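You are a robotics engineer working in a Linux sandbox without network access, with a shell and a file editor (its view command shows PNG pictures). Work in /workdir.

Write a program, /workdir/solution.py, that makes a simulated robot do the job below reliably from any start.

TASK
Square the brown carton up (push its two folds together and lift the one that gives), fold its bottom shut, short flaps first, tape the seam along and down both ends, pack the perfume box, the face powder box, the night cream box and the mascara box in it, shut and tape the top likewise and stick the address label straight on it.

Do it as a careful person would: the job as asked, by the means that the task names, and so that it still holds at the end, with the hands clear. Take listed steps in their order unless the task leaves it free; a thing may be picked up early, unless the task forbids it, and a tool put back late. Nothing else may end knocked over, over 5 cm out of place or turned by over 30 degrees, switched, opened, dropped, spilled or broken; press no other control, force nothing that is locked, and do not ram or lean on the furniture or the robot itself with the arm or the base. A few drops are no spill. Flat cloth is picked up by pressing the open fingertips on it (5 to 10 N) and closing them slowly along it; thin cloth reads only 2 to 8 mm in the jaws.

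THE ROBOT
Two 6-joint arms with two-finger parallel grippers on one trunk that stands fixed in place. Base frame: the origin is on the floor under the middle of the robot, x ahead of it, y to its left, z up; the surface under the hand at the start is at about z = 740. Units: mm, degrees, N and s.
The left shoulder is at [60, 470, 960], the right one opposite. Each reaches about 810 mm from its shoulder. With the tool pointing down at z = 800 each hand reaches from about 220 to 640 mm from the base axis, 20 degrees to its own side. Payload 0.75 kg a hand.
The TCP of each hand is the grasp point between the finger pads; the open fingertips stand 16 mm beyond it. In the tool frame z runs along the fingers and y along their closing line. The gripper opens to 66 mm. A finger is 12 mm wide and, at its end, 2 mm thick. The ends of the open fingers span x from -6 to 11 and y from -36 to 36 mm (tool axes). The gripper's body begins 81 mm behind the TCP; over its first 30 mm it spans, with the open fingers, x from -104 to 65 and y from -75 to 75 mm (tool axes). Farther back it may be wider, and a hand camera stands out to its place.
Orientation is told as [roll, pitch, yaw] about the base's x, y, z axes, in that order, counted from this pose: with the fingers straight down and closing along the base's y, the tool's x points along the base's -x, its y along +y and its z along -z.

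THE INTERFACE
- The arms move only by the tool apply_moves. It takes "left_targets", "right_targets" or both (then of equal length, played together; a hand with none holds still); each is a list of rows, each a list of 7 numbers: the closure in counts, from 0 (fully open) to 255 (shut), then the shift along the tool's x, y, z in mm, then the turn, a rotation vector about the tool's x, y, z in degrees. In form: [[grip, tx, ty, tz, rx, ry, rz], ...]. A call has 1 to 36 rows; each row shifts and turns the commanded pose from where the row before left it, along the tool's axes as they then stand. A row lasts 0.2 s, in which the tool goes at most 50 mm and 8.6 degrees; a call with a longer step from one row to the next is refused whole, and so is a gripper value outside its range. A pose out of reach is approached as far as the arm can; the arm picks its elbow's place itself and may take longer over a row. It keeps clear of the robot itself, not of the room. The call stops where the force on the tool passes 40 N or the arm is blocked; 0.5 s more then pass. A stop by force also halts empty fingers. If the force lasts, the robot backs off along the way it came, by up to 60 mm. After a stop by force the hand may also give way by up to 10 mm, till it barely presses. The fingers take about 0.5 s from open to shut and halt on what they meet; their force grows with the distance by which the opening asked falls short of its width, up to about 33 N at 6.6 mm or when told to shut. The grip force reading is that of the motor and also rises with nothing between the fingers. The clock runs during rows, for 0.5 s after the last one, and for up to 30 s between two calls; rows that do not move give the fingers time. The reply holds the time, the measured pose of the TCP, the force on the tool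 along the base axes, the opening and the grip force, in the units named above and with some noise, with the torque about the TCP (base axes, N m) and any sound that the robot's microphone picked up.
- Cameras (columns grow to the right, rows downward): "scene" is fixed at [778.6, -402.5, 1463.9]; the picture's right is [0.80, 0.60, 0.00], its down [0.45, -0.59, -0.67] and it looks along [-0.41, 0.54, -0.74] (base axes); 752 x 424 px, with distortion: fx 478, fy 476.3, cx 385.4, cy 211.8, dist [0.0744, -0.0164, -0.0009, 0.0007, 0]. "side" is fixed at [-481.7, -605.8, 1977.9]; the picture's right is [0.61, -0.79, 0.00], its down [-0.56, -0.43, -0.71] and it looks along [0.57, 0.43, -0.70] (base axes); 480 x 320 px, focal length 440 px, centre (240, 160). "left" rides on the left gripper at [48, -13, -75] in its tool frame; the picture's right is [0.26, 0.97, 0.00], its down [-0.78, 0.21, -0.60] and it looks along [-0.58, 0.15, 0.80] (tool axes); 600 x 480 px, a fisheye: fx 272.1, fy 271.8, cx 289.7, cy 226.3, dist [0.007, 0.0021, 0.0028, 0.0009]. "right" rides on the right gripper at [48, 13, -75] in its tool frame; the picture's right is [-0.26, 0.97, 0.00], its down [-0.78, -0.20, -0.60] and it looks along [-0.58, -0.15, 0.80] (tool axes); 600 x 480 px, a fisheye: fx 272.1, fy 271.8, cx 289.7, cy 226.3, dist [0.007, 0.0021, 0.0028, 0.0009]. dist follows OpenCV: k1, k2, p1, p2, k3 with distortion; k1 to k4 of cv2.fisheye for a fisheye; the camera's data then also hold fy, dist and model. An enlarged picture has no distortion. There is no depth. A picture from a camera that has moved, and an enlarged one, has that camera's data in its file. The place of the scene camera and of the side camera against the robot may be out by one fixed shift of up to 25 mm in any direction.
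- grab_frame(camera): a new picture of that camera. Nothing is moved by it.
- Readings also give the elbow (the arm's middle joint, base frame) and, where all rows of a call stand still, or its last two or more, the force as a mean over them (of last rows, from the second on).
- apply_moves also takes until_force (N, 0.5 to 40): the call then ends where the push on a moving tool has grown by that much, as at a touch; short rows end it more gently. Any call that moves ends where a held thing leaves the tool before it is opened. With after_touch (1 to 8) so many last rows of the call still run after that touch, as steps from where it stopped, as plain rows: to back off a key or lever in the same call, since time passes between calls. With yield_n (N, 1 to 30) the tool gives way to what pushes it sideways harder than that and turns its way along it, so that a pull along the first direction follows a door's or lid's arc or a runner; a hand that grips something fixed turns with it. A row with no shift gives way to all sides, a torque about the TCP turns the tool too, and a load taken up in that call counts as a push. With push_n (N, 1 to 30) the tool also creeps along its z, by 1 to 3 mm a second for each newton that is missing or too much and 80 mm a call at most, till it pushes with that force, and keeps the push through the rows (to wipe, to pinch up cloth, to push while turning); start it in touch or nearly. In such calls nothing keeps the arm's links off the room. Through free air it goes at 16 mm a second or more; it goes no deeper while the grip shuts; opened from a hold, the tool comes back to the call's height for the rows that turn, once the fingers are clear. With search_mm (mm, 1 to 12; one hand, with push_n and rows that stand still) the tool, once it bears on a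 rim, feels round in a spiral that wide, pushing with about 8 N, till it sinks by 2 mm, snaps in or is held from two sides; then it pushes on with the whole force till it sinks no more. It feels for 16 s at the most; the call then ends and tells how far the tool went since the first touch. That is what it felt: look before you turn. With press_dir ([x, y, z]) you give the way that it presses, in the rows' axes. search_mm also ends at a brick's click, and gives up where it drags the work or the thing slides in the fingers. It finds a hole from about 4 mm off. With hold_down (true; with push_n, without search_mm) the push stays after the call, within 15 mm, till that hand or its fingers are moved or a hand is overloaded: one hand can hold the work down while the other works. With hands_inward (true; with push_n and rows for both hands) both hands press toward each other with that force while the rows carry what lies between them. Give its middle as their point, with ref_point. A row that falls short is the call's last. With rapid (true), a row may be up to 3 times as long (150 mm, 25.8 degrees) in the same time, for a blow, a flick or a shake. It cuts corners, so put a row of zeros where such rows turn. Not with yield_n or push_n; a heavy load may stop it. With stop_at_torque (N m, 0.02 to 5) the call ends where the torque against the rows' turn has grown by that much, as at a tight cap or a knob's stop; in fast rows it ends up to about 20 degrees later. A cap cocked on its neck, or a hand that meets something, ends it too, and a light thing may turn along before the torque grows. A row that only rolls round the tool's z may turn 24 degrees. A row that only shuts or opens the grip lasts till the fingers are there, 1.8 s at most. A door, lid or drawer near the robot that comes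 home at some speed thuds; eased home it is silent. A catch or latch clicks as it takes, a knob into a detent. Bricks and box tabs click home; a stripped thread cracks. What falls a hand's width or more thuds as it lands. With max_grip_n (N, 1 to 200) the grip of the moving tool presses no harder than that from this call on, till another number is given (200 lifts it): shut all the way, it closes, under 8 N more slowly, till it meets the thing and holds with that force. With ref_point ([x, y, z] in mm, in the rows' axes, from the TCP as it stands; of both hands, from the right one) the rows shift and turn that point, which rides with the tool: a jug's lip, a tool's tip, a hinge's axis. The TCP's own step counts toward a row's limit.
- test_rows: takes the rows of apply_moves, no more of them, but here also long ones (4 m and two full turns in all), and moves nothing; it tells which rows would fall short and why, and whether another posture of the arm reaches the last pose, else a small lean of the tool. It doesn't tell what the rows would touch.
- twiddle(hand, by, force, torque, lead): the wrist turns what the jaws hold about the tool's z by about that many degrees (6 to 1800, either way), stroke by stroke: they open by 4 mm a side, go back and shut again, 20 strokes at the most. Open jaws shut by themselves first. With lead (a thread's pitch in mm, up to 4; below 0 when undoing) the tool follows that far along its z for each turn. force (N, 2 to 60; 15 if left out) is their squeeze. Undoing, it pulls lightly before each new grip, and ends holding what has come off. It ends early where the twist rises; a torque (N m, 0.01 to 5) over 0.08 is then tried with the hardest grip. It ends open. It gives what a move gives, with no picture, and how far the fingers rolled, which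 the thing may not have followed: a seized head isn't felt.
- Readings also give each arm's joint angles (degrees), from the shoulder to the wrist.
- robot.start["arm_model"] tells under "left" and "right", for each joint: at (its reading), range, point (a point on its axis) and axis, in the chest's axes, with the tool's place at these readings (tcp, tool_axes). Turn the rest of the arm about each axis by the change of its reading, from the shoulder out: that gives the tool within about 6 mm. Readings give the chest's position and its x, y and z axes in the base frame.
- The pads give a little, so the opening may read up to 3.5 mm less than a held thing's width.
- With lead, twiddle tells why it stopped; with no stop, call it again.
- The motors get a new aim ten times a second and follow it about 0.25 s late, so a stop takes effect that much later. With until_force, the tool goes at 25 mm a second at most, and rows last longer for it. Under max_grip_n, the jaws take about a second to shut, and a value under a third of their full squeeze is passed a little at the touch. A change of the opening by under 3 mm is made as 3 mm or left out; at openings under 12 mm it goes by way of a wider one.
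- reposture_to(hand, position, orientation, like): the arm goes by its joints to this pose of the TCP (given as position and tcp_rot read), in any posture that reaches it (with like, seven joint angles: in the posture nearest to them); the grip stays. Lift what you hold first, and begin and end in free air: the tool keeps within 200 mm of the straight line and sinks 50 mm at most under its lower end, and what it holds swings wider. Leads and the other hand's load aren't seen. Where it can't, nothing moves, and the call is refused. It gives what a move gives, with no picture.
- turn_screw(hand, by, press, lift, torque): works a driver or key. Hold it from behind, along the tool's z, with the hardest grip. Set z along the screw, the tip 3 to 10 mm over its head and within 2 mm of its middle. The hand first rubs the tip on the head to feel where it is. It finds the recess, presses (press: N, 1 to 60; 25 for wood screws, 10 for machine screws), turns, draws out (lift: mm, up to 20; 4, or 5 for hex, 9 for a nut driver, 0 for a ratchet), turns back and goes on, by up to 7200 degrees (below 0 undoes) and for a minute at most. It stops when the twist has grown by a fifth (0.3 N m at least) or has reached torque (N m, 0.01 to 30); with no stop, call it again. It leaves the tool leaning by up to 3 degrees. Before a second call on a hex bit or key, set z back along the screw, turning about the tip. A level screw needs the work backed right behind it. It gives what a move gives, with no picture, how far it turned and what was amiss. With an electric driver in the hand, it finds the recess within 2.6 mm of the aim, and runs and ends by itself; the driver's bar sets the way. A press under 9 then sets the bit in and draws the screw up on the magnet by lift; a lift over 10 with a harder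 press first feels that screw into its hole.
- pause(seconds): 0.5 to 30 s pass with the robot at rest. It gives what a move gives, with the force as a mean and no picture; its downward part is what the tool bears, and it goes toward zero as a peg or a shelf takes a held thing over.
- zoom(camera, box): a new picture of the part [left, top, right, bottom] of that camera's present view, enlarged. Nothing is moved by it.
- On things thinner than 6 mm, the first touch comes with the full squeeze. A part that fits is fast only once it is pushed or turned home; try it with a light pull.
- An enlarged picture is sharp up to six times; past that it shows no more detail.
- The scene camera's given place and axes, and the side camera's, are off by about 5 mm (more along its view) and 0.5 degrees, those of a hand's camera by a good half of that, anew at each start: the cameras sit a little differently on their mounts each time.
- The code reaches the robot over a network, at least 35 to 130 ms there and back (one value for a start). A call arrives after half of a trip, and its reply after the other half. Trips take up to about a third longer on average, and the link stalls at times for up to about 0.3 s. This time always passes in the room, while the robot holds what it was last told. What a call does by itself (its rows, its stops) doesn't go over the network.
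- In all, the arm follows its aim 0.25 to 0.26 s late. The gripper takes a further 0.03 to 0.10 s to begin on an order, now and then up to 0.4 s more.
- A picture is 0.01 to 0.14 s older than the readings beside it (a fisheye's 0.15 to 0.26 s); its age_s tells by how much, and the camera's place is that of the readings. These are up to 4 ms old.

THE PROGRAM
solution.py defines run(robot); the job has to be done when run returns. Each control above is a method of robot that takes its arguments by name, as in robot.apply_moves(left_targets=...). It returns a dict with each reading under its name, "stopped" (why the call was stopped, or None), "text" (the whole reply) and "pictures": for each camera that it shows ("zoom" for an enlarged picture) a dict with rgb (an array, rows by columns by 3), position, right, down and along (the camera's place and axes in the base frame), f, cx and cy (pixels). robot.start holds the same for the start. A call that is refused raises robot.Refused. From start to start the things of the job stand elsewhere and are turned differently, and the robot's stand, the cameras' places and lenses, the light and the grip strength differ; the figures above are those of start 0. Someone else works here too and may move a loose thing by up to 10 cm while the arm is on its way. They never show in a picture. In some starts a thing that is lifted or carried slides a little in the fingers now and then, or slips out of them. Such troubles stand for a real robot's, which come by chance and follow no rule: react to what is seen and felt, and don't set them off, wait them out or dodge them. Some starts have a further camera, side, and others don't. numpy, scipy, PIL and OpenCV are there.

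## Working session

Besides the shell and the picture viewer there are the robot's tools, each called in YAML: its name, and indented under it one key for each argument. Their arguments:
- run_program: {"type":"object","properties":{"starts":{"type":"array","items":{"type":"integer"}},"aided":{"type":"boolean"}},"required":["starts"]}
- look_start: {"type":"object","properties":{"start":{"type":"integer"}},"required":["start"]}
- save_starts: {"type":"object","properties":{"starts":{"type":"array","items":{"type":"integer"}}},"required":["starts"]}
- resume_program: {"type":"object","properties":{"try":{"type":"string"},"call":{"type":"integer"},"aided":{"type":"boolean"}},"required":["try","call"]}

Start 0 reads:
time_s: 0.0
left_position: [358.7, 212.5, 1021.2]
left_tcp_rot: [0.5, 0.7, -0.1]
left_contact_force: [0.5, 0.1, -0.3]
left_moment: [0.01, 0.0, -0.01]
left_width: 66.0
left_grasp_force: 0.0
left_joint angles: [40.7, 7.6, 0.0, 87.8, 0.1, 85.4, 40.5]
left_elbow: [134.9, 406.2, 1249.0]
right_position: [280.6, -64.9, 1071.4]
right_tcp_rot: [-0.7, 0.5, 0.3]
right_contact_force: [-1.4, 0.1, -0.4]
right_moment: [-0.01, 0.02, 0.01]
right_width: 66.0
right_grasp_force: 0.2
right_joint angles: [61.4, 22.5, 0.0, 56.6, 0.1, 101.8, 61.1]
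right_elbow: [141.0, -321.0, 1214.0]
chest position: [-0.1, 0.0, 960.0]
chest axes: [[1.0, 0.0, 0.0], [0.0, 1.0, 0.0], [0.0, 0.0, 1.0]]
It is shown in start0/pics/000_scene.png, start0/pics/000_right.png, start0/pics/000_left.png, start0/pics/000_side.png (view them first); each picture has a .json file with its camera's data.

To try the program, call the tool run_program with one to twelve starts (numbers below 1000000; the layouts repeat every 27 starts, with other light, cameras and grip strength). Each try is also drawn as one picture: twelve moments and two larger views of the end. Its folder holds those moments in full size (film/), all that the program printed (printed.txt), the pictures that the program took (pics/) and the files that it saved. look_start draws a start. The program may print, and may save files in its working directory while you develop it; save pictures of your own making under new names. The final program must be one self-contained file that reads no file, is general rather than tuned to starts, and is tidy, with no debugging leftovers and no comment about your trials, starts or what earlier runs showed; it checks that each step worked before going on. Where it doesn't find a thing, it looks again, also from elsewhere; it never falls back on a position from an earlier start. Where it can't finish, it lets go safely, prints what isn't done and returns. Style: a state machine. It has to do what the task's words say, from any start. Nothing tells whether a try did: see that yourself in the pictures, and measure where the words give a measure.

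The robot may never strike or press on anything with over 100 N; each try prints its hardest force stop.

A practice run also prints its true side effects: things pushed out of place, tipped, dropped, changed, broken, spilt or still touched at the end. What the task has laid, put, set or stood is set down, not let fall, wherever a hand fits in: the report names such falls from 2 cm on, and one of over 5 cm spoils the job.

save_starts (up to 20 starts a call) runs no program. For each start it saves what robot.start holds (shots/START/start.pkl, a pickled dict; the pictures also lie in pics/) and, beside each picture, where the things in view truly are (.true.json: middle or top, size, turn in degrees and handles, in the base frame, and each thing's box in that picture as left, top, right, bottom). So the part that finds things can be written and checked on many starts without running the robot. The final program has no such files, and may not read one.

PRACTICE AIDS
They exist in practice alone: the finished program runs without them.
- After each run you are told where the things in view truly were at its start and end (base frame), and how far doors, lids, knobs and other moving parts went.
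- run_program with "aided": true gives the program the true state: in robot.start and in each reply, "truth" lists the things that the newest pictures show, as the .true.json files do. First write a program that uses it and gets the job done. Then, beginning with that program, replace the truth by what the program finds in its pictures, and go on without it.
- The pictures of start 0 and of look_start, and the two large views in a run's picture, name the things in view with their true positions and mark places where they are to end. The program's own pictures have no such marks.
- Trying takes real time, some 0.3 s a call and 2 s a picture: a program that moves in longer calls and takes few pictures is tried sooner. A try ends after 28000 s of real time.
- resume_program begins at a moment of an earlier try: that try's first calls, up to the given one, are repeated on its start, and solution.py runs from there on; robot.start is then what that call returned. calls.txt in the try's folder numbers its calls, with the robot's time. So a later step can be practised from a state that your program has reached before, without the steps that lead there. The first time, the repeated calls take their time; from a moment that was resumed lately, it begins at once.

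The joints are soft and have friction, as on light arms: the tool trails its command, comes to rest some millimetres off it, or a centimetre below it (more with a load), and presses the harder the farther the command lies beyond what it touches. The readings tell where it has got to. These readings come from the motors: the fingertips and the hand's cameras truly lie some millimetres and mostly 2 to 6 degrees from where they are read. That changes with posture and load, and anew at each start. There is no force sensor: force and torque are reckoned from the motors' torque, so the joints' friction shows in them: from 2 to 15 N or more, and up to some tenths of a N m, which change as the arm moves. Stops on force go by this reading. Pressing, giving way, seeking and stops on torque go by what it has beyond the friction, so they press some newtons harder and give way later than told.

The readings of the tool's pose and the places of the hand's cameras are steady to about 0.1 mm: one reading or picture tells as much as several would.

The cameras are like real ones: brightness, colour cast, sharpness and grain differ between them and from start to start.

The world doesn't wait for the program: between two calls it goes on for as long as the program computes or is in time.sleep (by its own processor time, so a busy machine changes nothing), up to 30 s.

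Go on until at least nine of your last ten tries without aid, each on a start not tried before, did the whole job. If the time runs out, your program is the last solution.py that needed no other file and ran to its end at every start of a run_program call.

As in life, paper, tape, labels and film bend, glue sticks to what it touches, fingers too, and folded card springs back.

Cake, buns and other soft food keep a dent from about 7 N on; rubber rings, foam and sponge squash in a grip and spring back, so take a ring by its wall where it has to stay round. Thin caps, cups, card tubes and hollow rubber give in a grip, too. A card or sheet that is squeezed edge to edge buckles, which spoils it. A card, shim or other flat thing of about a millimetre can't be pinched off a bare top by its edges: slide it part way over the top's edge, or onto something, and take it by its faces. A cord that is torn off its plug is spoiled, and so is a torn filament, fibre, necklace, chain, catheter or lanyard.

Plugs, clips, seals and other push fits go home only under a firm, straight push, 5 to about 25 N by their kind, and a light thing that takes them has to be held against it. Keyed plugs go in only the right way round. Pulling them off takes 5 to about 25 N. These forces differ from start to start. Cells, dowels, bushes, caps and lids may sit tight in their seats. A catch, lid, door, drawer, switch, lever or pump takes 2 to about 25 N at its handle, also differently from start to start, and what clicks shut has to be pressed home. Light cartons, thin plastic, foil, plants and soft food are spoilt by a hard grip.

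```bash
cd /workdir; ls -laR . | head -50; for f in start0/pics/*.json; do echo $f; cat $f; echo; done; nproc; free -g; python3 -V
```

```text
.:
total 16
drwxr-xr-x  4 agent agent 4096 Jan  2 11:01 .
drwxr-xr-x 22 root  root  4096 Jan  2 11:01 ..
drwxr-xr-x  2 agent agent 4096 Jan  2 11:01 pics
drwxr-xr-x  3 agent agent 4096 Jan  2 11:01 start0

./pics:
total 8
drwxr-xr-x 2 agent agent 4096 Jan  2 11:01 .
drwxr-xr-x 4 agent agent 4096 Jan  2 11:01 ..

./start0:
total 12
drwxr-xr-x 3 agent agent 4096 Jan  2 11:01 .
drwxr-xr-x 4 agent agent 4096 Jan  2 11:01 ..
drwxr-xr-x 2 agent agent 4096 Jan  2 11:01 pics

./start0/pics:
total 1484
drwxr-xr-x 2 agent agent   4096 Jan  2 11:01 .
drwxr-xr-x 3 agent agent   4096 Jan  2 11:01 ..
-rw-r--r-- 1 agent agent    268 Jan  1  1970 000_left.json
-rw-r--r-- 1 agent agent 418179 Jan  1  1970 000_left.png
-rw-r--r-- 1 agent agent    271 Jan  1  1970 000_right.json
-rw-r--r-- 1 agent agent 391211 Jan  1  1970 000_right.png
-rw-r--r-- 1 agent agent    273 Jan  1  1970 000_scene.json
-rw-r--r-- 1 agent agent 415238 Jan  1  1970 000_scene.png
-rw-r--r-- 1 agent agent    198 Jan  1  1970 000_side.json
-rw-r--r-- 1 agent agent 258851 Jan  1  1970 000_side.png
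start0/pics/000_left.json
{"position": [311.1, 199.7, 1095.2], "right": [-0.2538, 0.9672, 0.0109], "down": [0.784, 0.1991, 0.5879], "along": [0.5664, 0.1578, -0.8089], "f": 272.1, "cx": 289.7, "cy": 226.3, "fy": 271.8, "dist": [0.007, 0.0021, 0.0028, 0.0009], "model": "fisheye", "age_s": 0.21}
start0/pics/000_right.json
{"position": [234.1, -50.8, 1145.7], "right": [0.2513, 0.9678, -0.0154], "down": [0.7819, -0.1935, 0.5926], "along": [0.5705, -0.161, -0.8053], "f": 272.1, "cx": 289.7, "cy": 226.3, "fy": 271.8, "dist": [0.007, 0.0021, 0.0028, 0.0009], "model": "fisheye", "age_s": 0.216}
start0/pics/000_scene.json
{"position": [778.6, -402.5, 1463.9], "right": [0.7968, 0.6042, 0.0], "down": [0.4475, -0.5901, -0.672], "along": [-0.406, 0.5355, -0.7406], "f": 478.0, "cx": 385.4, "cy": 211.8, "fy": 476.3, "dist": [0.0744, -0.0164, -0.0009, 0.0007, 0], "model": "radial", "age_s": 0.062}
start0/pics/000_side.json
{"position": [-481.7, -605.8, 1977.9], "right": [0.6081, -0.7939, 0.0], "down": [-0.5555, -0.4255, -0.7144], "along": [0.5672, 0.4344, -0.6997], "f": 439.6, "cx": 240.0, "cy": 160.0, "age_s": 0.071}
2
               total        used        free      shared  buff/cache   available
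Mem:               3           0           3           0           0           3
Swap:              0           0           0
Python 3.13.15
```

View /workdir/start0/pics/000_scene.png

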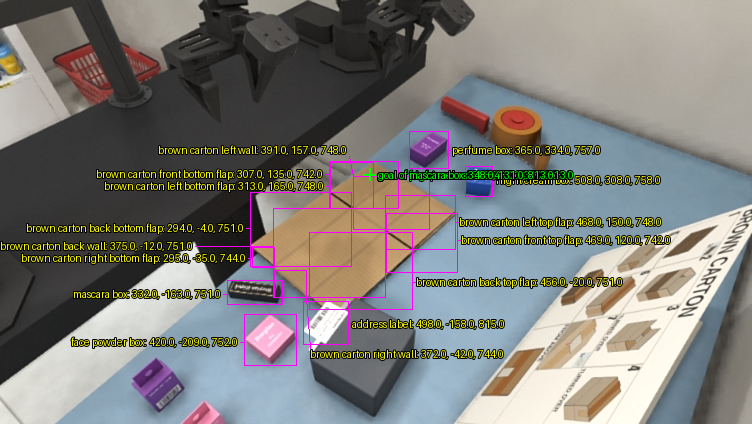

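View /workdir/start0/pics/000_right.png

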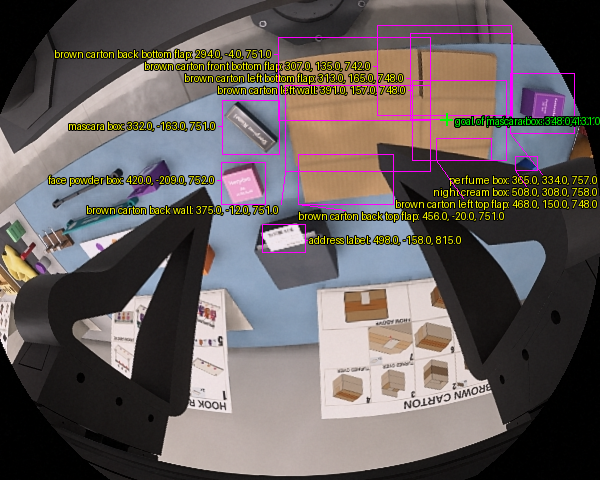

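View /workdir/start0/pics/000_left.png

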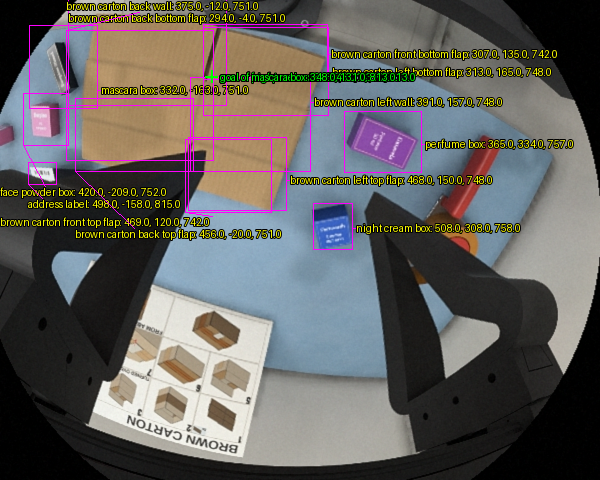

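View /workdir/start0/pics/000_side.png

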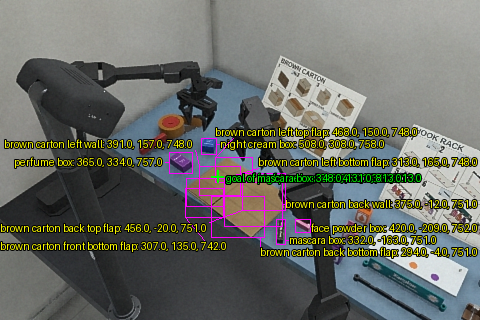

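save_starts:
  starts: [0,1,2,3,4,5,6,7,8,9,10,11,12,13]

```text
shots/0: start.pkl, pics/000_scene.true.json, pics/000_right.true.json, pics/000_left.true.json, pics/000_side.true.json
shots/1: start.pkl, pics/000_scene.true.json, pics/000_right.true.json, pics/000_left.true.json, pics/000_side.true.json
shots/2: start.pkl, pics/000_scene.true.json, pics/000_right.true.json, pics/000_left.true.json, pics/000_side.true.json
shots/3: start.pkl, pics/000_scene.true.json, pics/000_right.true.json, pics/000_left.true.json, pics/000_side.true.json
shots/4: start.pkl, pics/000_scene.true.json, pics/000_right.true.json, pics/000_left.true.json, pics/000_side.true.json
shots/5: start.pkl, pics/000_scene.true.json, pics/000_right.true.json, pics/000_left.true.json, pics/000_side.true.json
shots/6: start.pkl, pics/000_scene.true.json, pics/000_right.true.json, pics/000_left.true.json, pics/000_side.true.json
shots/7: start.pkl, pics/000_scene.true.json, pics/000_right.true.json, pics/000_left.true.json, pics/000_side.true.json
shots/8: start.pkl, pics/000_scene.true.json, pics/000_right.true.json, pics/000_left.true.json, pics/000_side.true.json
shots/9: start.pkl, pics/000_scene.true.json, pics/000_right.true.json, pics/000_left.true.json, pics/000_side.true.json
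shots/10: start.pkl, pics/000_scene.true.json, pics/000_right.true.json, pics/000_left.true.json, pics/000_side.true.json
shots/11: start.pkl, pics/000_scene.true.json, pics/000_right.true.json, pics/000_left.true.json, pics/000_side.true.json
shots/12: start.pkl, pics/000_scene.true.json, pics/000_right.true.json, pics/000_left.true.json, pics/000_side.true.json
shots/13: start.pkl, pics/000_scene.true.json, pics/000_right.true.json, pics/000_left.true.json, pics/000_side.true.json
```

```bash
cd /workdir; ls -R shots | head -40; cat shots/0/pics/*scene*.true.json; pip list 2>/dev/null
```

```text
shots:
0
1
10
11
12
13
2
3
4
5
6
7
8
9

shots/0:
pics
start.pkl

shots/0/pics:
000_left.json
000_left.png
000_left.true.json
000_right.json
000_right.png
000_right.true.json
000_scene.json
000_scene.png
000_scene.true.json
000_side.json
000_side.png
000_side.true.json

shots/1:
pics
start.pkl

shots/1/pics:
000_left.json
{"time_s": 0.0, "things": [{"name": "perfume box", "centre": [365.0, 334.0, 757.0], "size": [46.0, 80.0, 34.0], "yaw": -5.0, "tilt": 0, "foot_top_z": [740.0, 774.0], "box": [409, 131, 448, 168]}, {"name": "brown carton inside", "top": [348.0, 131.0, 813.0], "size": [188.0, 128.0], "yaw": -95.0}, {"name": "face powder box", "centre": [420.0, -209.0, 752.0], "size": [54.0, 54.0, 24.0], "yaw": 90.0, "tilt": 0, "foot_top_z": [740.0, 764.0], "box": [244, 314, 296, 365]}, {"name": "night cream box", "centre": [508.0, 308.0, 758.0], "size": [50.0, 50.0, 36.0], "yaw": 117.0, "tilt": 0, "foot_top_z": [740.0, 776.0], "box": [465, 166, 492, 196]}, {"name": "mascara box", "centre": [332.0, -163.0, 751.0], "size": [24.0, 85.0, 22.0], "yaw": 119.0, "tilt": 0, "foot_top_z": [740.0, 762.0], "box": [227, 280, 282, 304]}, {"name": "address label", "centre": [498.0, -158.0, 815.0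], "size": [60.0, 40.0, 0.0], "yaw": -84.0, "tilt": 0, "foot_top_z": [815.0, 816.0], "box": [303, 301, 348, 344]}, {"name": "brown carton left bottom flap", "centre": [313.0, 165.0, 748.0], "handles": [[284.0, 145.0, 749.0]], "moves": "turns", "axis": [-0.09, -1.0, 0.03], "pivot": [349.0, 161.0, 748.0], "now": 0.0, "shut_open": [90.0, 0.0], "box": [330, 161, 398, 208]}, {"name": "brown carton left wall", "centre": [391.0, 157.0, 748.0], "moves": "turns", "axis": [-1.0, 0.09, 0.0], "pivot": [384.0, 88.0, 749.0], "now": 2.0, "shut_open": [90.0, 0.0], "box": [353, 176, 429, 229]}, {"name": "brown carton front bottom flap", "centre": [307.0, 135.0, 742.0], "handles": [[283.0, 170.0, 742.0]], "moves": "turns", "axis": [0.09, 1.0, 0.0], "pivot": [342.0, 132.0, 742.0], "now": 0.0, "shut_open": [90.0, 0.0], "box": [329, 162, 373, 208]}, {"name": "brown carton left top flap", "centre": [468.0, 150.0, 748.0], "handles": [[495.0, 148.0, 748.0]], "moves": "turns", "axis": [0.09, 1.0, -0.03], "pivot": [432.0, 153.0, 748.0], "now": 0.0, "shut_open": [90.0, 0.0], "box": [385, 195, 455, 249]}, {"name": "brown carton front top flap", "centre": [469.0, 120.0, 742.0], "handles": [[496.0, 117.0, 742.0]], "moves": "turns", "axis": [-0.09, -1.0, 0.0], "pivot": [433.0, 123.0, 742.0], "now": 0.0, "shut_open": [90.0, 0.0], "box": [386, 213, 457, 272]}, {"name": "brown carton back bottom flap", "centre": [294.0, -4.0, 751.0], "handles": [[264.0, -34.0, 751.0]], "moves": "turns", "axis": [-0.09, -1.0, 0.0], "pivot": [329.0, -8.0, 751.0], "now": 0.0, "shut_open": [90.0, 0.0], "box": [250, 192, 351, 266]}, {"name": "brown carton right bottom flap", "centre": [295.0, -35.0, 744.0], "handles": [[270.0, -10.0, 743.0]], "moves": "turns", "axis": [0.09, 1.0, -0.03], "pivot": [330.0, -38.0, 744.0], "now":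 -0.0, "shut_open": [90.0, 0.0], "box": [252, 247, 274, 267]}, {"name": "brown carton back wall", "centre": [375.0, -12.0, 751.0], "moves": "turns", "axis": [-1.0, 0.09, 0.0], "pivot": [365.0, -111.0, 749.0], "now": 178.0, "shut_open": [90.0, 0.0], "box": [273, 208, 385, 297]}, {"name": "brown carton right wall", "centre": [372.0, -42.0, 744.0], "moves": "turns", "axis": [-1.0, 0.09, 0.0], "pivot": [378.0, 28.0, 743.0], "now": 2.0, "shut_open": [90.0, 0.0], "box": [274, 270, 306, 297]}, {"name": "brown carton back top flap", "centre": [456.0, -20.0, 751.0], "handles": [[483.0, -22.0, 751.0]], "moves": "turns", "axis": [0.09, 1.0, 0.0], "pivot": [420.0, -16.0, 751.0], "now": 0.0, "shut_open": [90.0, 0.0], "box": [309, 232, 412, 309]}]}
```

```bash
cd /workdir; python3 -c "
import pickle,json,glob
d=pickle.load(open('shots/0/start.pkl','rb'))
for k,v in d.items():
    if k=='pictures':
        for c,p in v.items(): print(c,{a:(b.shape if hasattr(b,'shape') and len(b.shape)==3 else b) for a,b in p.items()})
    else: print(k,':',v)
for s in range(14):
    th={}
    for f in glob.glob(f'shots/{s}/pics/*.true.json'):
        for t in json.load(open(f))['things']: th[t['name']]=t
    print('---',s)
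    if s==0:
        for n,t in th.items(): print(t)
    for n,t in th.items():
        if 'flap' in n or 'wall' in n: continue
        print(n,t.get('centre',t.get('top')),t.get('size'),t.get('yaw'))
"; python3 -c "
import numpy,scipy,cv2,PIL;print(numpy.__version__,scipy.__version__,cv2.__version__,PIL.__version__)
try:
    import matplotlib;print('mpl')
except Exception as e:print(e)
try:
    import mujoco;print('mj')
except Exception as e:print(e)"
```

```text
stopped : None
text : time_s: 0.0
left_position: [358.7, 212.5, 1021.2]
left_tcp_rot: [0.5, 0.7, -0.1]
left_contact_force: [0.5, 0.1, -0.3]
left_moment: [0.01, 0.0, -0.01]
left_width: 66.0
left_grasp_force: 0.0
left_joint angles: [40.7, 7.6, 0.0, 87.8, 0.1, 85.4, 40.5]
left_elbow: [134.9, 406.2, 1249.0]
right_position: [280.6, -64.9, 1071.4]
right_tcp_rot: [-0.7, 0.5, 0.3]
right_contact_force: [-1.4, 0.1, -0.4]
right_moment: [-0.01, 0.02, 0.01]
right_width: 66.0
right_grasp_force: 0.2
right_joint angles: [61.4, 22.5, 0.0, 56.6, 0.1, 101.8, 61.1]
right_elbow: [141.0, -321.0, 1214.0]
chest position: [-0.1, 0.0, 960.0]
chest axes: [[1.0, 0.0, 0.0], [0.0, 1.0, 0.0], [0.0, 0.0, 1.0]]
time_s : 0.0
left_position : [358.7, 212.5, 1021.2]
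left_tcp_rot : [0.5, 0.7, -0.1]
left_contact_force : [0.5, 0.1, -0.3]
left_moment : [0.01, 0.0, -0.01]
left_width : 66.0
left_grasp_force : 0.0
left_joint angles : [40.7, 7.6, 0.0, 87.8, 0.1, 85.4, 40.5]
left_elbow : [134.9, 406.2, 1249.0]
right_position : [280.6, -64.9, 1071.4]
right_tcp_rot : [-0.7, 0.5, 0.3]
right_contact_force : [-1.4, 0.1, -0.4]
right_moment : [-0.01, 0.02, 0.01]
right_width : 66.0
right_grasp_force : 0.2
right_joint angles : [61.4, 22.5, 0.0, 56.6, 0.1, 101.8, 61.1]
right_elbow : [141.0, -321.0, 1214.0]
chest position : [-0.1, 0.0, 960.0]
chest axes : [[1.0, 0.0, 0.0], [0.0, 1.0, 0.0], [0.0, 0.0, 1.0]]
scene {'position': array([ 778.6, -402.5, 1463.9]), 'right': array([0.7968, 0.6042, 0.    ]), 'down': array([ 0.4475, -0.5901, -0.672 ]), 'along': array([-0.406 ,  0.5355, -0.7406]), 'f': 478.0, 'cx': 385.4, 'cy': 211.8, 'fy': 476.3, 'dist': array([ 0.0744, -0.0164, -0.0009,  0.0007,  0.    ]), 'model': 'radial', 'age_s': 0.062, 'rgb': (424, 752, 3)}
right {'position': array([ 234.1,  -50.8, 1145.7]), 'right': array([ 0.2513,  0.9678, -0.0154]), 'down': array([ 0.7819, -0.1935,  0.5926]), 'along': array([ 0.5705, -0.161 , -0.8053]), 'f': 272.1, 'cx': 289.7, 'cy': 226.3, 'fy': 271.8, 'dist': array([0.007 , 0.0021, 0.0028, 0.0009]), 'model': 'fisheye', 'age_s': 0.216, 'rgb': (480, 600, 3)}
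left {'position': array([ 311.1,  199.7, 1095.2]), 'right': array([-0.2538,  0.9672,  0.0109]), 'down': array([0.784 , 0.1991, 0.5879]), 'along': array([ 0.5664,  0.1578, -0.8089]), 'f': 272.1, 'cx': 289.7, 'cy': 226.3, 'fy': 271.8, 'dist': array([0.007 , 0.0021, 0.0028, 0.0009]), 'model': 'fisheye', 'age_s': 0.21, 'rgb': (480, 600, 3)}
side {'position': array([-481.7, -605.8, 1977.9]), 'right': array([ 0.6081, -0.7939,  0.    ]), 'down': array([-0.5555, -0.4255, -0.7144]), 'along': array([ 0.5672,  0.4344, -0.6997]), 'f': 439.6, 'cx': 240.0, 'cy': 160.0, 'age_s': 0.071, 'rgb': (320, 480, 3)}
arm_model : {'left': {'at': [40.69, 7.61, 0.0, 87.84, 0.14, 85.44, 40.53], 'range': [[-175.0, 175.0], [-104.0, 70.0], [0.0, 0.0], [2.0, 178.0], [-175.0, 175.0], [-105.0, 126.0], [-175.0, 175.0]], 'point': [[60.0, 470.0, -48.1], [60.0, 470.0, 0.0], [60.0, 470.0, 0.0], [134.9, 405.6, 289.5], [285.8, 275.8, 270.5], [361.3, 210.9, 261.0], [359.9, 211.8, 156.3]], 'axis': [[0.0, 0.0, -1.0], [0.6519, 0.7583, 0.0], [0.0, 0.0, 0.0], [0.6519, 0.7583, 0.0], [-0.7549, 0.649, 0.095], [0.6517, 0.7584, -0.0024], [0.0134, -0.0083, 0.9999]], 'slides': [False, False, False, False, False, False, False], 'tcp': [358.7, 212.6, 61.3], 'tool_axes': [[-0.9999, 0.0017, 0.0126], [0.0018, 1.0, 0.0083], [-0.0126, 0.0083, -0.9999]]}, 'right': {'at': [61.41, 22.48, 0.0, 56.62, 0.09, 101.81, 61.07], 'range': [[-175.0, 175.0], [-104.0, 70.0], [0.0, 0.0], [2.0, 178.0], [-175.0, 175.0], [-105.0, 126.0], [-175.0, 175.0]], 'point': [[60.0, -470.0, -48.0], [60.0, -470.0, 0.0], [60.0, -470.0, 0.0], [141.2, -321.0, 254.4], [235.2, -148.5, 292.3], [282.2, -62.3, 311.2], [281.2, -63.7, 206.4]], 'axis': [[0.0, 0.0, 1.0], [-0.8781, 0.4785, 0.0], [0.0, 0.0, 0.0], [-0.8781, 0.4785, 0.0], [0.4699, 0.8622, 0.1891], [-0.8782, 0.4782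, 0.0016], [-0.009, -0.0131, -0.9999]], 'slides': [False, False, False, False, False, False, False], 'tcp': [280.5, -64.9, 111.4], 'tool_axes': [[-1.0, -0.0055, 0.0082], [-0.0056, 0.9999, -0.013], [-0.0082, -0.0131, -0.9999]]}}
--- 0
{'name': 'perfume box', 'centre': [365.0, 334.0, 757.0], 'size': [46.0, 80.0, 34.0], 'yaw': -5.0, 'tilt': 0, 'foot_top_z': [740.0, 774.0], 'box': [344, 111, 421, 172]}
{'name': 'brown carton inside', 'top': [348.0, 131.0, 813.0], 'size': [188.0, 128.0], 'yaw': -95.0}
{'name': 'face powder box', 'centre': [420.0, -209.0, 752.0], 'size': [54.0, 54.0, 24.0], 'yaw': 90.0, 'tilt': 0, 'foot_top_z': [740.0, 764.0], 'box': [23, 93, 68, 145]}
{'name': 'night cream box', 'centre': [508.0, 308.0, 758.0], 'size': [50.0, 50.0, 36.0], 'yaw': 117.0, 'tilt': 0, 'foot_top_z': [740.0, 776.0], 'box': [313, 203, 352, 249]}
{'name': 'mascara box', 'centre': [332.0, -163.0, 751.0], 'size': [24.0, 85.0, 22.0], 'yaw': 119.0, 'tilt': 0, 'foot_top_z': [740.0, 762.0], 'box': [29, 25, 97, 108]}
{'name': 'address label', 'centre': [498.0, -158.0, 815.0], 'size': [60.0, 40.0, 0.0], 'yaw': -84.0, 'tilt': 0, 'foot_top_z': [815.0, 816.0], 'box': [28, 162, 56, 184]}
{'name': 'brown carton left bottom flap', 'centre': [313.0, 165.0, 748.0], 'handles': [[284.0, 145.0, 749.0]], 'moves': 'turns', 'axis': [-0.09, -1.0, 0.03], 'pivot': [349.0, 161.0, 748.0], 'now': 0.0, 'shut_open': [90.0, 0.0], 'box': [203, 27, 328, 115]}
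{'name': 'brown carton left wall', 'centre': [391.0, 157.0, 748.0], 'moves': 'turns', 'axis': [-1.0, 0.09, 0.0], 'pivot': [384.0, 88.0, 749.0], 'now': 2.0, 'shut_open': [90.0, 0.0], 'box': [190, 77, 310, 171]}
{'name': 'brown carton front bottom flap', 'centre': [307.0, 135.0, 742.0], 'handles': [[283.0, 170.0, 742.0]], 'moves': 'turns', 'axis': [0.09, 1.0, 0.0], 'pivot': [342.0, 132.0, 742.0], 'now': 0.0, 'shut_open': [90.0, 0.0], 'box': [203, 24, 327, 79]}
{'name': 'brown carton left top flap', 'centre': [468.0, 150.0, 748.0], 'handles': [[495.0, 148.0, 748.0]], 'moves': 'turns', 'axis': [0.09, 1.0, -0.03], 'pivot': [432.0, 153.0, 748.0], 'now': 0.0, 'shut_open': [90.0, 0.0], 'box': [188, 137, 286, 210]}
{'name': 'brown carton front top flap', 'centre': [469.0, 120.0, 742.0], 'handles': [[496.0, 117.0, 742.0]], 'moves': 'turns', 'axis': [-0.09, -1.0, 0.0], 'pivot': [433.0, 123.0, 742.0], 'now': 0.0, 'shut_open': [90.0, 0.0], 'box': [185, 139, 271, 212]}
{'name': 'brown carton back bottom flap', 'centre': [294.0, -4.0, 751.0], 'handles': [[264.0, -34.0, 751.0]], 'moves': 'turns', 'axis': [-0.09, -1.0, 0.0], 'pivot': [329.0, -8.0, 751.0], 'now': 0.0, 'shut_open': [90.0, 0.0], 'box': [68, -18, 226, 105]}
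{'name': 'brown carton right bottom flap', 'centre': [295.0, -35.0, 744.0], 'handles': [[270.0, -10.0, 743.0]], 'moves': 'turns', 'axis': [0.09, 1.0, -0.03], 'pivot': [330.0, -38.0, 744.0], 'now': -0.0, 'shut_open': [90.0, 0.0]}
{'name': 'brown carton back wall', 'centre': [375.0, -12.0, 751.0], 'moves': 'turns', 'axis': [-1.0, 0.09, 0.0], 'pivot': [365.0, -111.0, 749.0], 'now': 178.0, 'shut_open': [90.0, 0.0], 'box': [66, 30, 213, 160]}
{'name': 'brown carton right wall', 'centre': [372.0, -42.0, 744.0], 'moves': 'turns', 'axis': [-1.0, 0.09, 0.0], 'pivot': [378.0, 28.0, 743.0], 'now': 2.0, 'shut_open': [90.0, 0.0]}
{'name': 'brown carton back top flap', 'centre': [456.0, -20.0, 751.0], 'handles': [[483.0, -22.0, 751.0]], 'moves': 'turns', 'axis': [0.09, 1.0, 0.0], 'pivot': [420.0, -16.0, 751.0], 'now': 0.0, 'shut_open': [90.0, 0.0], 'box': [75, 98, 193, 171]}
perfume box [365.0, 334.0, 757.0] [46.0, 80.0, 34.0] -5.0
brown carton inside [348.0, 131.0, 813.0] [188.0, 128.0] -95.0
face powder box [420.0, -209.0, 752.0] [54.0, 54.0, 24.0] 90.0
night cream box [508.0, 308.0, 758.0] [50.0, 50.0, 36.0] 117.0
mascara box [332.0, -163.0, 751.0] [24.0, 85.0, 22.0] 119.0
address label [498.0, -158.0, 815.0] [60.0, 40.0, 0.0] -84.0
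--- 1
perfume box [323.0, 280.0, 757.0] [46.0, 80.0, 34.0] 13.0
brown carton inside [355.0, 105.0, 813.0] [188.0, 128.0] -90.0
face powder box [459.0, -317.0, 752.0] [54.0, 54.0, 24.0] -10.0
night cream box [473.0, 291.0, 758.0] [50.0, 50.0, 36.0] 164.0
mascara box [359.0, -225.0, 751.0] [24.0, 85.0, 22.0] 175.0
address label [513.0, -240.0, 815.0] [60.0, 40.0, 0.0] -90.0
--- 2
perfume box [342.0, 317.0, 757.0] [46.0, 80.0, 34.0] 47.0
brown carton inside [395.0, 132.0, 813.0] [188.0, 128.0] -100.0
face powder box [624.0, -58.0, 752.0] [54.0, 54.0, 24.0] 172.0
night cream box [564.0, 313.0, 758.0] [50.0, 50.0, 36.0] 47.0
mascara box [396.0, -236.0, 751.0] [24.0, 85.0, 22.0] 101.0
address label [538.0, -244.0, 815.0] [60.0, 40.0, 0.0] -85.0
--- 3
brown carton [338.0, 114.0, 742.0] [200.0, 91.0, 4.0] -90.0
perfume box [330.0, 335.0, 757.0] [46.0, 80.0, 34.0] 33.0
brown carton inside [299.0, 114.0, 813.0] [188.0, 128.0] -90.0
face powder box [339.0, -241.0, 752.0] [54.0, 54.0, 24.0] 61.0
night cream box [463.0, 367.0, 758.0] [50.0, 50.0, 36.0] -73.0
mascara box [582.0, -60.0, 751.0] [24.0, 85.0, 22.0] -133.0
address label [416.0, -238.0, 815.0] [60.0, 40.0, 0.0] -77.0
red tape gun [491.0, 488.0, 769.0] [307.0, 125.0, 58.0] 3.0
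--- 4
perfume box [358.0, 291.0, 757.0] [46.0, 80.0, 34.0] -156.0
brown carton inside [301.0, 117.0, 813.0] [188.0, 128.0] -88.0
face powder box [517.0, -293.0, 752.0] [54.0, 54.0, 24.0] -156.0
night cream box [558.0, 190.0, 758.0] [50.0, 50.0, 36.0] 104.0
mascara box [417.0, -221.0, 751.0] [24.0, 85.0, 22.0] -9.0
address label [500.0, -143.0, 815.0] [60.0, 40.0, 0.0] -95.0
label feeder [563.0, -149.0, 777.0] [120.0, 118.0, 75.0] -95.0
--- 5
brown carton [338.0, 12.0, 742.0] [200.0, 91.0, 4.0] -67.0
perfume box [298.0, 293.0, 757.0] [46.0, 80.0, 34.0] 179.0
brown carton inside [301.0, -4.0, 813.0] [188.0, 128.0] -67.0
face powder box [318.0, -303.0, 752.0] [54.0, 54.0, 24.0] 164.0
night cream box [384.0, 250.0, 758.0] [50.0, 50.0, 36.0] 120.0
mascara box [550.0, 5.0, 751.0] [24.0, 85.0, 22.0] -106.0
address label [456.0, -315.0, 815.0] [60.0, 40.0, 0.0] -64.0
--- 6
brown carton [414.0, 111.0, 742.0] [200.0, 91.0, 4.0] -11.0
perfume box [448.0, 323.0, 757.0] [46.0, 80.0, 34.0] 32.0
brown carton inside [406.0, 72.0, 813.0] [188.0, 128.0] -11.0
face powder box [319.0, -188.0, 752.0] [54.0, 54.0, 24.0] -19.0
night cream box [650.0, 291.0, 758.0] [50.0, 50.0, 36.0] -28.0
mascara box [366.0, -92.0, 751.0] [24.0, 85.0, 22.0] 139.0
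address label [512.0, -186.0, 815.0] [60.0, 40.0, 0.0] -61.0
red tape gun [507.0, 484.0, 769.0] [307.0, 125.0, 58.0] 6.0
--- 7
perfume box [394.0, 260.0, 757.0] [46.0, 80.0, 34.0] -78.0
brown carton inside [397.0, 31.0, 813.0] [188.0, 128.0] -83.0
face powder box [387.0, -281.0, 752.0] [54.0, 54.0, 24.0] -43.0
night cream box [594.0, 210.0, 758.0] [50.0, 50.0, 36.0] 65.0
mascara box [506.0, -309.0, 751.0] [24.0, 85.0, 22.0] -92.0
address label [599.0, -219.0, 815.0] [60.0, 40.0, 0.0] -72.0
purple sponge pack [405.0, -410.0, 785.0] [44.0, 30.0, 90.0] -90.0
--- 8
brown carton [405.0, 125.0, 742.0] [200.0, 91.0, 4.0] -95.0
perfume box [293.0, 273.0, 757.0] [46.0, 80.0, 34.0] -163.0
brown carton inside [366.0, 128.0, 813.0] [188.0, 128.0] -95.0
face powder box [308.0, -225.0, 752.0] [54.0, 54.0, 24.0] 93.0
night cream box [589.0, 179.0, 758.0] [50.0, 50.0, 36.0] -162.0
mascara box [408.0, -177.0, 751.0] [24.0, 85.0, 22.0] -21.0
address label [506.0, -186.0, 815.0] [60.0, 40.0, 0.0] -92.0
label feeder [569.0, -188.0, 777.0] [120.0, 118.0, 75.0] -92.0
--- 9
brown carton [411.0, 205.0, 742.0] [200.0, 91.0, 4.0] -35.0
perfume box [349.0, 381.0, 757.0] [46.0, 80.0, 34.0] -120.0
brown carton inside [389.0, 172.0, 813.0] [188.0, 128.0] -35.0
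face powder box [407.0, 5.0, 752.0] [54.0, 54.0, 24.0] 70.0
night cream box [607.0, 294.0, 758.0] [50.0, 50.0, 36.0] 169.0
mascara box [313.0, -43.0, 751.0] [24.0, 85.0, 22.0] -38.0
address label [517.0, -129.0, 815.0] [60.0, 40.0, 0.0] -53.0
red tape gun [563.0, 508.0, 769.0] [307.0, 125.0, 58.0] 1.0
--- 10
perfume box [328.0, 230.0, 757.0] [46.0, 80.0, 34.0] 154.0
brown carton inside [444.0, 112.0, 813.0] [188.0, 128.0] -97.0
face powder box [309.0, 63.0, 752.0] [54.0, 54.0, 24.0] -85.0
night cream box [504.0, 302.0, 758.0] [50.0, 50.0, 36.0] -117.0
mascara box [366.0, -187.0, 751.0] [24.0, 85.0, 22.0] 131.0
address label [542.0, -229.0, 815.0] [60.0, 40.0, 0.0] -85.0
--- 11
brown carton [377.0, 81.0, 742.0] [200.0, 91.0, 4.0] -69.0
perfume box [342.0, 295.0, 757.0] [46.0, 80.0, 34.0] 98.0
brown carton inside [341.0, 67.0, 813.0] [188.0, 128.0] -69.0
face powder box [348.0, -249.0, 752.0] [54.0, 54.0, 24.0] -32.0
night cream box [442.0, 302.0, 758.0] [50.0, 50.0, 36.0] -68.0
mascara box [474.0, -225.0, 751.0] [24.0, 85.0, 22.0] -97.0
address label [552.0, -228.0, 815.0] [60.0, 40.0, 0.0] -81.0
--- 12
brown carton [395.0, 105.0, 742.0] [200.0, 91.0, 4.0] -90.0
perfume box [305.0, 270.0, 757.0] [46.0, 80.0, 34.0] -90.0
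brown carton inside [355.0, 105.0, 813.0] [188.0, 128.0] -90.0
face powder box [562.0, -62.0, 752.0] [54.0, 54.0, 24.0] -126.0
night cream box [405.0, 298.0, 758.0] [50.0, 50.0, 36.0] -77.0
mascara box [415.0, -295.0, 751.0] [24.0, 85.0, 22.0] -61.0
address label [513.0, -240.0, 815.0] [60.0, 40.0, 0.0] -90.0
red tape gun [424.0, 410.0, 769.0] [307.0, 125.0, 58.0] 0.0
label feeder [576.0, -240.0, 777.0] [120.0, 118.0, 75.0] -90.0
--- 13
brown carton [409.0, 215.0, 742.0] [200.0, 91.0, 4.0] -90.0
perfume box [347.0, 381.0, 757.0] [46.0, 80.0, 34.0] -4.0
brown carton inside [369.0, 215.0, 813.0] [188.0, 128.0] -90.0
face powder box [319.0, -127.0, 752.0] [54.0, 54.0, 24.0] -170.0
night cream box [465.0, 373.0, 758.0] [50.0, 50.0, 36.0] 146.0
mascara box [415.0, -170.0, 751.0] [24.0, 85.0, 22.0] -28.0
address label [494.0, -138.0, 815.0] [60.0, 40.0, 0.0] -62.0
red tape gun [488.0, 508.0, 769.0] [307.0, 125.0, 58.0] 1.0
2.3.5 1.16.1 4.12.0 12.3.0
No module named 'matplotlib'
mj
```

View /workdir/shots/0/pics/000_scene.png

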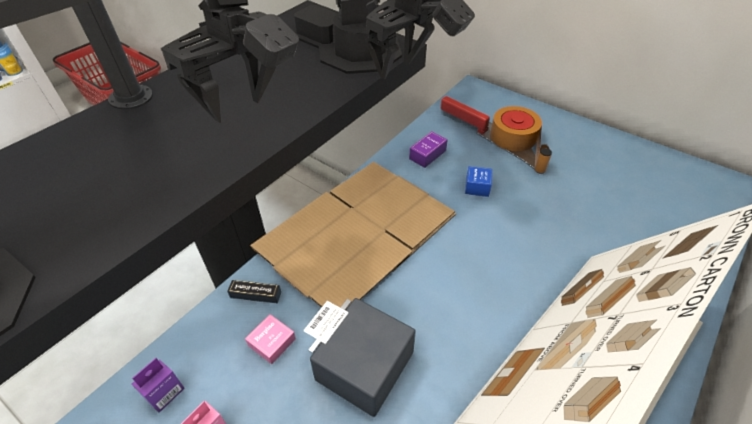

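```bash
cd /workdir; cat > solution.py <<'E'
def run(robot):
    print(robot.start.keys())
    for cam,box in [("scene",[430,190,752,424]),("scene",[430,80,570,185]),("scene",[290,285,425,420]),("scene",[240,150,470,320]),
                    ("side",[260,45,375,150]),("side",[145,105,215,160]),("right",[310,270,510,425]),("left",[400,120,530,290]),("right",[240,205,330,295])]:
        r=robot.zoom(camera=cam,box=box)
        print(r['text'], {k:(v.shape if hasattr(v,'shape') else v) for k,v in r['pictures']['zoom'].items()})
    for t in r.get('truth',[]): print(t)
E
```

```text
(no output)
```

run_program:
  starts: [0]
  aided: true

```text
start 0: the program ran to its end; ended at 1 s after 9 calls; force stops 0; side effects: none; picture: runs/002_start0/film.png
truly, at the start (base frame, mm): perfume box middle [365.0, 334.0, 757.0], turned -5.0 degrees; brown carton inside top [348.0, 131.0, 813.0], turned -95.0 degrees; face powder box middle [420.0, -209.0, 752.0], turned 90.0 degrees; night cream box middle [508.0, 308.0, 758.0], turned 117.0 degrees; mascara box middle [332.0, -163.0, 751.0], turned 119.0 degrees; address label middle [498.0, -158.0, 815.0], turned -84.0 degrees; brown carton left bottom flap middle [313.0, 165.0, 748.0], turned to 0.0 degrees (shut 90.0, open 0.0); brown carton left wall middle [391.0, 157.0, 748.0], turned to 2.0 degrees (shut 90.0, open 0.0); brown carton front bottom flap middle [307.0, 135.0, 742.0], turned to 0.0 degrees (shut 90.0, open 0.0); brown carton left top flap middle [468.0, 150.0, 748.0], turned to 0.0 degrees (shut 90.0, open 0.0); brown carton front top flap middle [469.0, 120.0, 742.0], turned to 0.0 degrees (shut 90.0, open 0.0); brown carton back bottom flap middle [294.0, -4.0, 751.0], turned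 to 0.0 degrees (shut 90.0, open 0.0); brown carton right bottom flap middle [295.0, -35.0, 744.0], turned to -0.0 degrees (shut 90.0, open 0.0); brown carton back wall middle [375.0, -12.0, 751.0], turned to 178.0 degrees (shut 90.0, open 0.0); brown carton right wall middle [372.0, -42.0, 744.0], turned to 2.0 degrees (shut 90.0, open 0.0); brown carton back top flap middle [456.0, -20.0, 751.0], turned to 0.0 degrees (shut 90.0, open 0.0)
truly, at the end (base frame, mm): perfume box middle [365.0, 334.0, 757.0], turned -5.0 degrees; brown carton inside top [348.0, 131.0, 813.0], turned -95.0 degrees; face powder box middle [420.0, -209.0, 752.0], turned 90.0 degrees; night cream box middle [508.0, 308.0, 758.0], turned 117.0 degrees; mascara box middle [332.0, -163.0, 751.0], turned 119.0 degrees; address label middle [498.0, -158.0, 815.0], turned -84.0 degrees; brown carton left bottom flap middle [313.0, 165.0, 748.0], turned to 0.0 degrees (shut 90.0, open 0.0); brown carton left wall middle [391.0, 157.0, 748.0], turned to 2.0 degrees (shut 90.0, open 0.0); brown carton front bottom flap middle [307.0, 135.0, 742.0], turned to 0.0 degrees (shut 90.0, open 0.0); brown carton left top flap middle [468.0, 150.0, 748.0], turned to 0.0 degrees (shut 90.0, open 0.0); brown carton front top flap middle [469.0, 120.0, 742.0], turned to 0.0 degrees (shut 90.0, open 0.0); brown carton back bottom flap middle [294.0, -4.0, 751.0], turned to 0.0 degrees (shut 90.0, open 0.0); brown carton right bottom flap middle [295.0, -35.0, 744.0], turned to -0.0 degrees (shut 90.0, open 0.0); brown carton back wall middle [375.0, -12.0, 751.0], turned to 178.0 degrees (shut 90.0, open 0.0); brown carton right wall middle [372.0, -42.0, 744.0], turned to 2.0 degrees (shut 90.0, open 0.0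); brown carton back top flap middle [456.0, -20.0, 751.0], turned to 0.0 degrees (shut 90.0, open 0.0)
truly, parts that move: brown carton left bottom flap turns from 90 (shut) to 0 (open) degrees: 0 at the start, 0 to 0 on the way, 0 at the end; brown carton left wall turns from 90 (shut) to 0 (open) degrees: 2 at the start, 2 to 2 on the way, 2 at the end; brown carton front bottom flap turns from 90 (shut) to 0 (open) degrees: 0 at the start, 0 to 0 on the way, 0 at the end; brown carton left top flap turns from 90 (shut) to 0 (open) degrees: 0 at the start, 0 to 0 on the way, 0 at the end; brown carton front top flap turns from 90 (shut) to 0 (open) degrees: 0 at the start, 0 to 0 on the way, 0 at the end; brown carton back bottom flap turns from 90 (shut) to 0 (open) degrees: 0 at the start, 0 to 0 on the way, 0 at the end; brown carton right bottom flap turns from 90 (shut) to 0 (open) degrees: -0 at the start, -0 to -0 on the way, -0 at the end; brown carton back wall turns from 90 (shut) to 0 (open) degrees: 178 at the start, 178 to 178 on the way, 178 at the end
0], 'size': [50.0, 50.0, 36.0], 'yaw': 117.0, 'tilt': 0, 'foot_top_z': [740.0, 776.0]}
{'name': 'mascara box', 'centre': [332.0, -163.0, 751.0], 'size': [24.0, 85.0, 22.0], 'yaw': 119.0, 'tilt': 0, 'foot_top_z': [740.0, 762.0]}
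{'name': 'address label', 'centre': [498.0, -158.0, 815.0], 'size': [60.0, 40.0, 0.0], 'yaw': -84.0, 'tilt': 0, 'foot_top_z': [815.0, 816.0]}
{'name': 'brown carton left bottom flap', 'centre': [313.0, 165.0, 748.0], 'handles': [[284.0, 145.0, 749.0]], 'moves': 'turns', 'axis': [-0.09, -1.0, 0.03], 'pivot': [349.0, 161.0, 748.0], 'now': 0.0, 'shut_open': [90.0, 0.0]}
{'name': 'brown carton left wall', 'centre': [391.0, 157.0, 748.0], 'moves': 'turns', 'axis': [-1.0, 0.09, 0.0], 'pivot': [384.0, 88.0, 749.0], 'now': 2.0, 'shut_open': [90.0, 0.0]}
{'name': 'brown carton front bottom flap', 'centre': [307.0, 135.0, 742.0], 'handles': [[283.0, 170.0, 742.0]], 'moves': 'turns', 'axis': [0.09, 1.0, 0.0], 'pivot': [342.0, 132.0, 742.0], 'now': 0.0, 'shut_open': [90.0, 0.0]}
{'name': 'brown carton left top flap', 'centre': [468.0, 150.0, 748.0], 'handles': [[495.0, 148.0, 748.0]], 'moves': 'turns', 'axis': [0.09, 1.0, -0.03], 'pivot': [432.0, 153.0, 748.0], 'now': 0.0, 'shut_open': [90.0, 0.0]}
{'name': 'brown carton front top flap', 'centre': [469.0, 120.0, 742.0], 'handles': [[496.0, 117.0, 742.0]], 'moves': 'turns', 'axis': [-0.09, -1.0, 0.0], 'pivot': [433.0, 123.0, 742.0], 'now': 0.0, 'shut_open': [90.0, 0.0]}
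{'name': 'brown carton back bottom flap', 'centre': [294.0, -4.0, 751.0], 'handles': [[264.0, -34.0, 751.0]], 'moves': 'turns', 'axis': [-0.09, -1.0, 0.0], 'pivot': [329.0, -8.0, 751.0], 'now': 0.0, 'shut_open': [90.0, 0.0]}
{'name': 'brown carton right bottom flap', 'centre': [295.0, -35.0, 744.0], 'handles': [[270.0, -10.0, 743.0]], 'moves': 'turns', 'axis': [0.09, 1.0, -0.03], 'pivot': [330.0, -38.0, 744.0], 'now': -0.0, 'shut_open': [90.0, 0.0]}
{'name': 'brown carton back wall', 'centre': [375.0, -12.0, 751.0], 'moves': 'turns', 'axis': [-1.0, 0.09, 0.0], 'pivot': [365.0, -111.0, 749.0], 'now': 178.0, 'shut_open': [90.0, 0.0]}
{'name': 'brown carton right wall', 'centre': [372.0, -42.0, 744.0], 'moves': 'turns', 'axis': [-1.0, 0.09, 0.0], 'pivot': [378.0, 28.0, 743.0], 'now': 2.0, 'shut_open': [90.0, 0.0]}
{'name': 'brown carton back top flap', 'centre': [456.0, -20.0, 751.0], 'handles': [[483.0, -22.0, 751.0]], 'moves': 'turns', 'axis': [0.09, 1.0, 0.0], 'pivot': [420.0, -16.0, 751.0], 'now': 0.0, 'shut_open': [90.0, 0.0]}
```

save_starts:
  starts: [14,15,16,17,18,19,20,21,22,23,24,25,26]

```text
shots/14: start.pkl, pics/000_scene.true.json, pics/000_right.true.json, pics/000_left.true.json, pics/000_side.true.json
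shots/15: start.pkl, pics/000_scene.true.json, pics/000_right.true.json, pics/000_left.true.json, pics/000_side.true.json
shots/16: start.pkl, pics/000_scene.true.json, pics/000_right.true.json, pics/000_left.true.json, pics/000_side.true.json
shots/17: start.pkl, pics/000_scene.true.json, pics/000_right.true.json, pics/000_left.true.json, pics/000_side.true.json
shots/18: start.pkl, pics/000_scene.true.json, pics/000_right.true.json, pics/000_left.true.json, pics/000_side.true.json
shots/19: start.pkl, pics/000_scene.true.json, pics/000_right.true.json, pics/000_left.true.json, pics/000_side.true.json
shots/20: start.pkl, pics/000_scene.true.json, pics/000_right.true.json, pics/000_left.true.json, pics/000_side.true.json
shots/21: start.pkl, pics/000_scene.true.json, pics/000_right.true.json, pics/000_left.true.json, pics/000_side.true.json
shots/22: start.pkl, pics/000_scene.true.json, pics/000_right.true.json, pics/000_left.true.json, pics/000_side.true.json
shots/23: start.pkl, pics/000_scene.true.json, pics/000_right.true.json, pics/000_left.true.json, pics/000_side.true.json
shots/24: start.pkl, pics/000_scene.true.json, pics/000_right.true.json, pics/000_left.true.json, pics/000_side.true.json
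shots/25: start.pkl, pics/000_scene.true.json, pics/000_right.true.json, pics/000_left.true.json, pics/000_side.true.json
shots/26: start.pkl, pics/000_scene.true.json, pics/000_right.true.json, pics/000_left.true.json, pics/000_side.true.json
```

```bash
cd /workdir; ls -R runs | head -60; head -c 2500 runs/002_start0/printed.txt; cat runs/002_start0/calls.txt
```

```text
runs:
002_start0

runs/002_start0:
calls.txt
film
film.png
pics
printed.txt
solution.py

runs/002_start0/film:
00_0s.png
01_0s.png
02_0s.png
03_0s.png
04_0s.png
05_0s.png
06_1s.png
07_1s.png
08_1s.png
09_1s.png
10_1s.png
11_1s.png

runs/002_start0/pics:
000_left.json
000_left.png
000_right.json
000_right.png
000_scene.json
000_scene.png
000_side.json
000_side.png
001_zoom.json
001_zoom.png
002_zoom.json
002_zoom.png
003_zoom.json
003_zoom.png
004_zoom.json
004_zoom.png
005_zoom.json
005_zoom.png
006_zoom.json
006_zoom.png
007_zoom.json
007_zoom.png
008_zoom.json
008_zoom.png
009_zoom.json
009_zoom.png
dict_keys(['stopped', 'text', 'time_s', 'left_position', 'left_tcp_rot', 'left_contact_force', 'left_moment', 'left_width', 'left_grasp_force', 'left_joint angles', 'left_elbow', 'right_position', 'right_tcp_rot', 'right_contact_force', 'right_moment', 'right_width', 'right_grasp_force', 'right_joint angles', 'right_elbow', 'chest position', 'chest axes', 'truth', 'pictures', 'arm_model'])
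1.81 times; it has an f, cx and cy of its own {'position': (3,), 'right': (3,), 'down': (3,), 'along': (3,), 'f': 866.6, 'cx': 62.4, 'cy': 39.5, 'age_s': 0.055, 'rgb': (421, 752, 3)}
4.01 times; it has an f, cx and cy of its own {'position': (3,), 'right': (3,), 'down': (3,), 'along': (3,), 'f': 1917.8, 'cx': -79.0, 'cy': 526.9, 'age_s': 0.079, 'rgb': (421, 752, 3)}
3.16 times; it has an f, cx and cy of its own {'position': (3,), 'right': (3,), 'down': (3,), 'along': (3,), 'f': 1508.5, 'cx': 463.5, 'cy': -231.0, 'age_s': 0.092, 'rgb': (421, 752, 3)}
2.47 times; it has an f, cx and cy of its own {'position': (3,), 'right': (3,), 'down': (3,), 'along': (3,), 'f': 1181.9, 'cx': 450.2, 'cy': 152.9, 'age_s': 0.049, 'rgb': (421, 752, 3)}
3.05 times; it has an f, cx and cy of its own {'position': (3,), 'right': (3,), 'down': (3,), 'along': (3,), 'f': 1339.7, 'cx': 3.8, 'cy': 350.5, 'age_s': 0.072, 'rgb': (320, 480, 3)}
5.82 times; it has an f, cx and cy of its own {'position': (3,), 'right': (3,), 'down': (3,), 'along': (3,), 'f': 2557.7, 'cx': 589.1, 'cy': 320.0, 'age_s': 0.086, 'rgb': (320, 480, 3)}
1.71 times; it has an f, cx and cy of its own {'position': (3,), 'right': (3,), 'down': (3,), 'along': (3,), 'f': 465.1, 'cx': -35.2, 'cy': -24.6, 'age_s': 0.22, 'rgb': (600, 600, 3)}
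2.45 times; it has an f, cx and cy of its own {'position': (3,), 'right': (3,), 'down': (3,), 'along': (3,), 'f': 666.9, 'cx': -274.6, 'cy': 381.9, 'age_s': 0.195, 'rgb': (600, 600, 3)}
6.47 times; it has an f, cx and cy of its own {'position': (3,), 'right': (3,), 'down': (3,), 'along': (3,), 'f': 1759.7, 'cx': 331.7, 'cy': 140.1, 'age_s': 0.224, 'rgb': (600, 600, 3)}
{'name': 'perfume box', 'centre': [365.0, 334.0, 757.0], 'size': [46.0, 80.0, 34.0], 'yaw': -5.0, 'tilt': 0, 'foot_top_z': [740.0, 774.0]}
{'name': 'brown carton inside', 'top': [348.0, 131.0, 813.0], 'size': [188.0, 128.0], 'yaw': -95.0}
{'name': 'face powder box', 'centre': [420.0, -209.0, 752.0], 'size': [54.0, 54.0, 24.0], 'yaw': 90.0, 'tilt': 0, 'foot_top_z': [740.0, 764.0]}
{'name': 'night cream box', 'centre': [508.0, 308.0, 7581 0.1 s zoom
2 0.1 s zoom
3 0.2 s zoom
4 0.3 s zoom
5 0.4 s zoom
6 0.5 s zoom
7 0.6 s zoom
8 0.7 s zoom
9 0.7 s zoom
```

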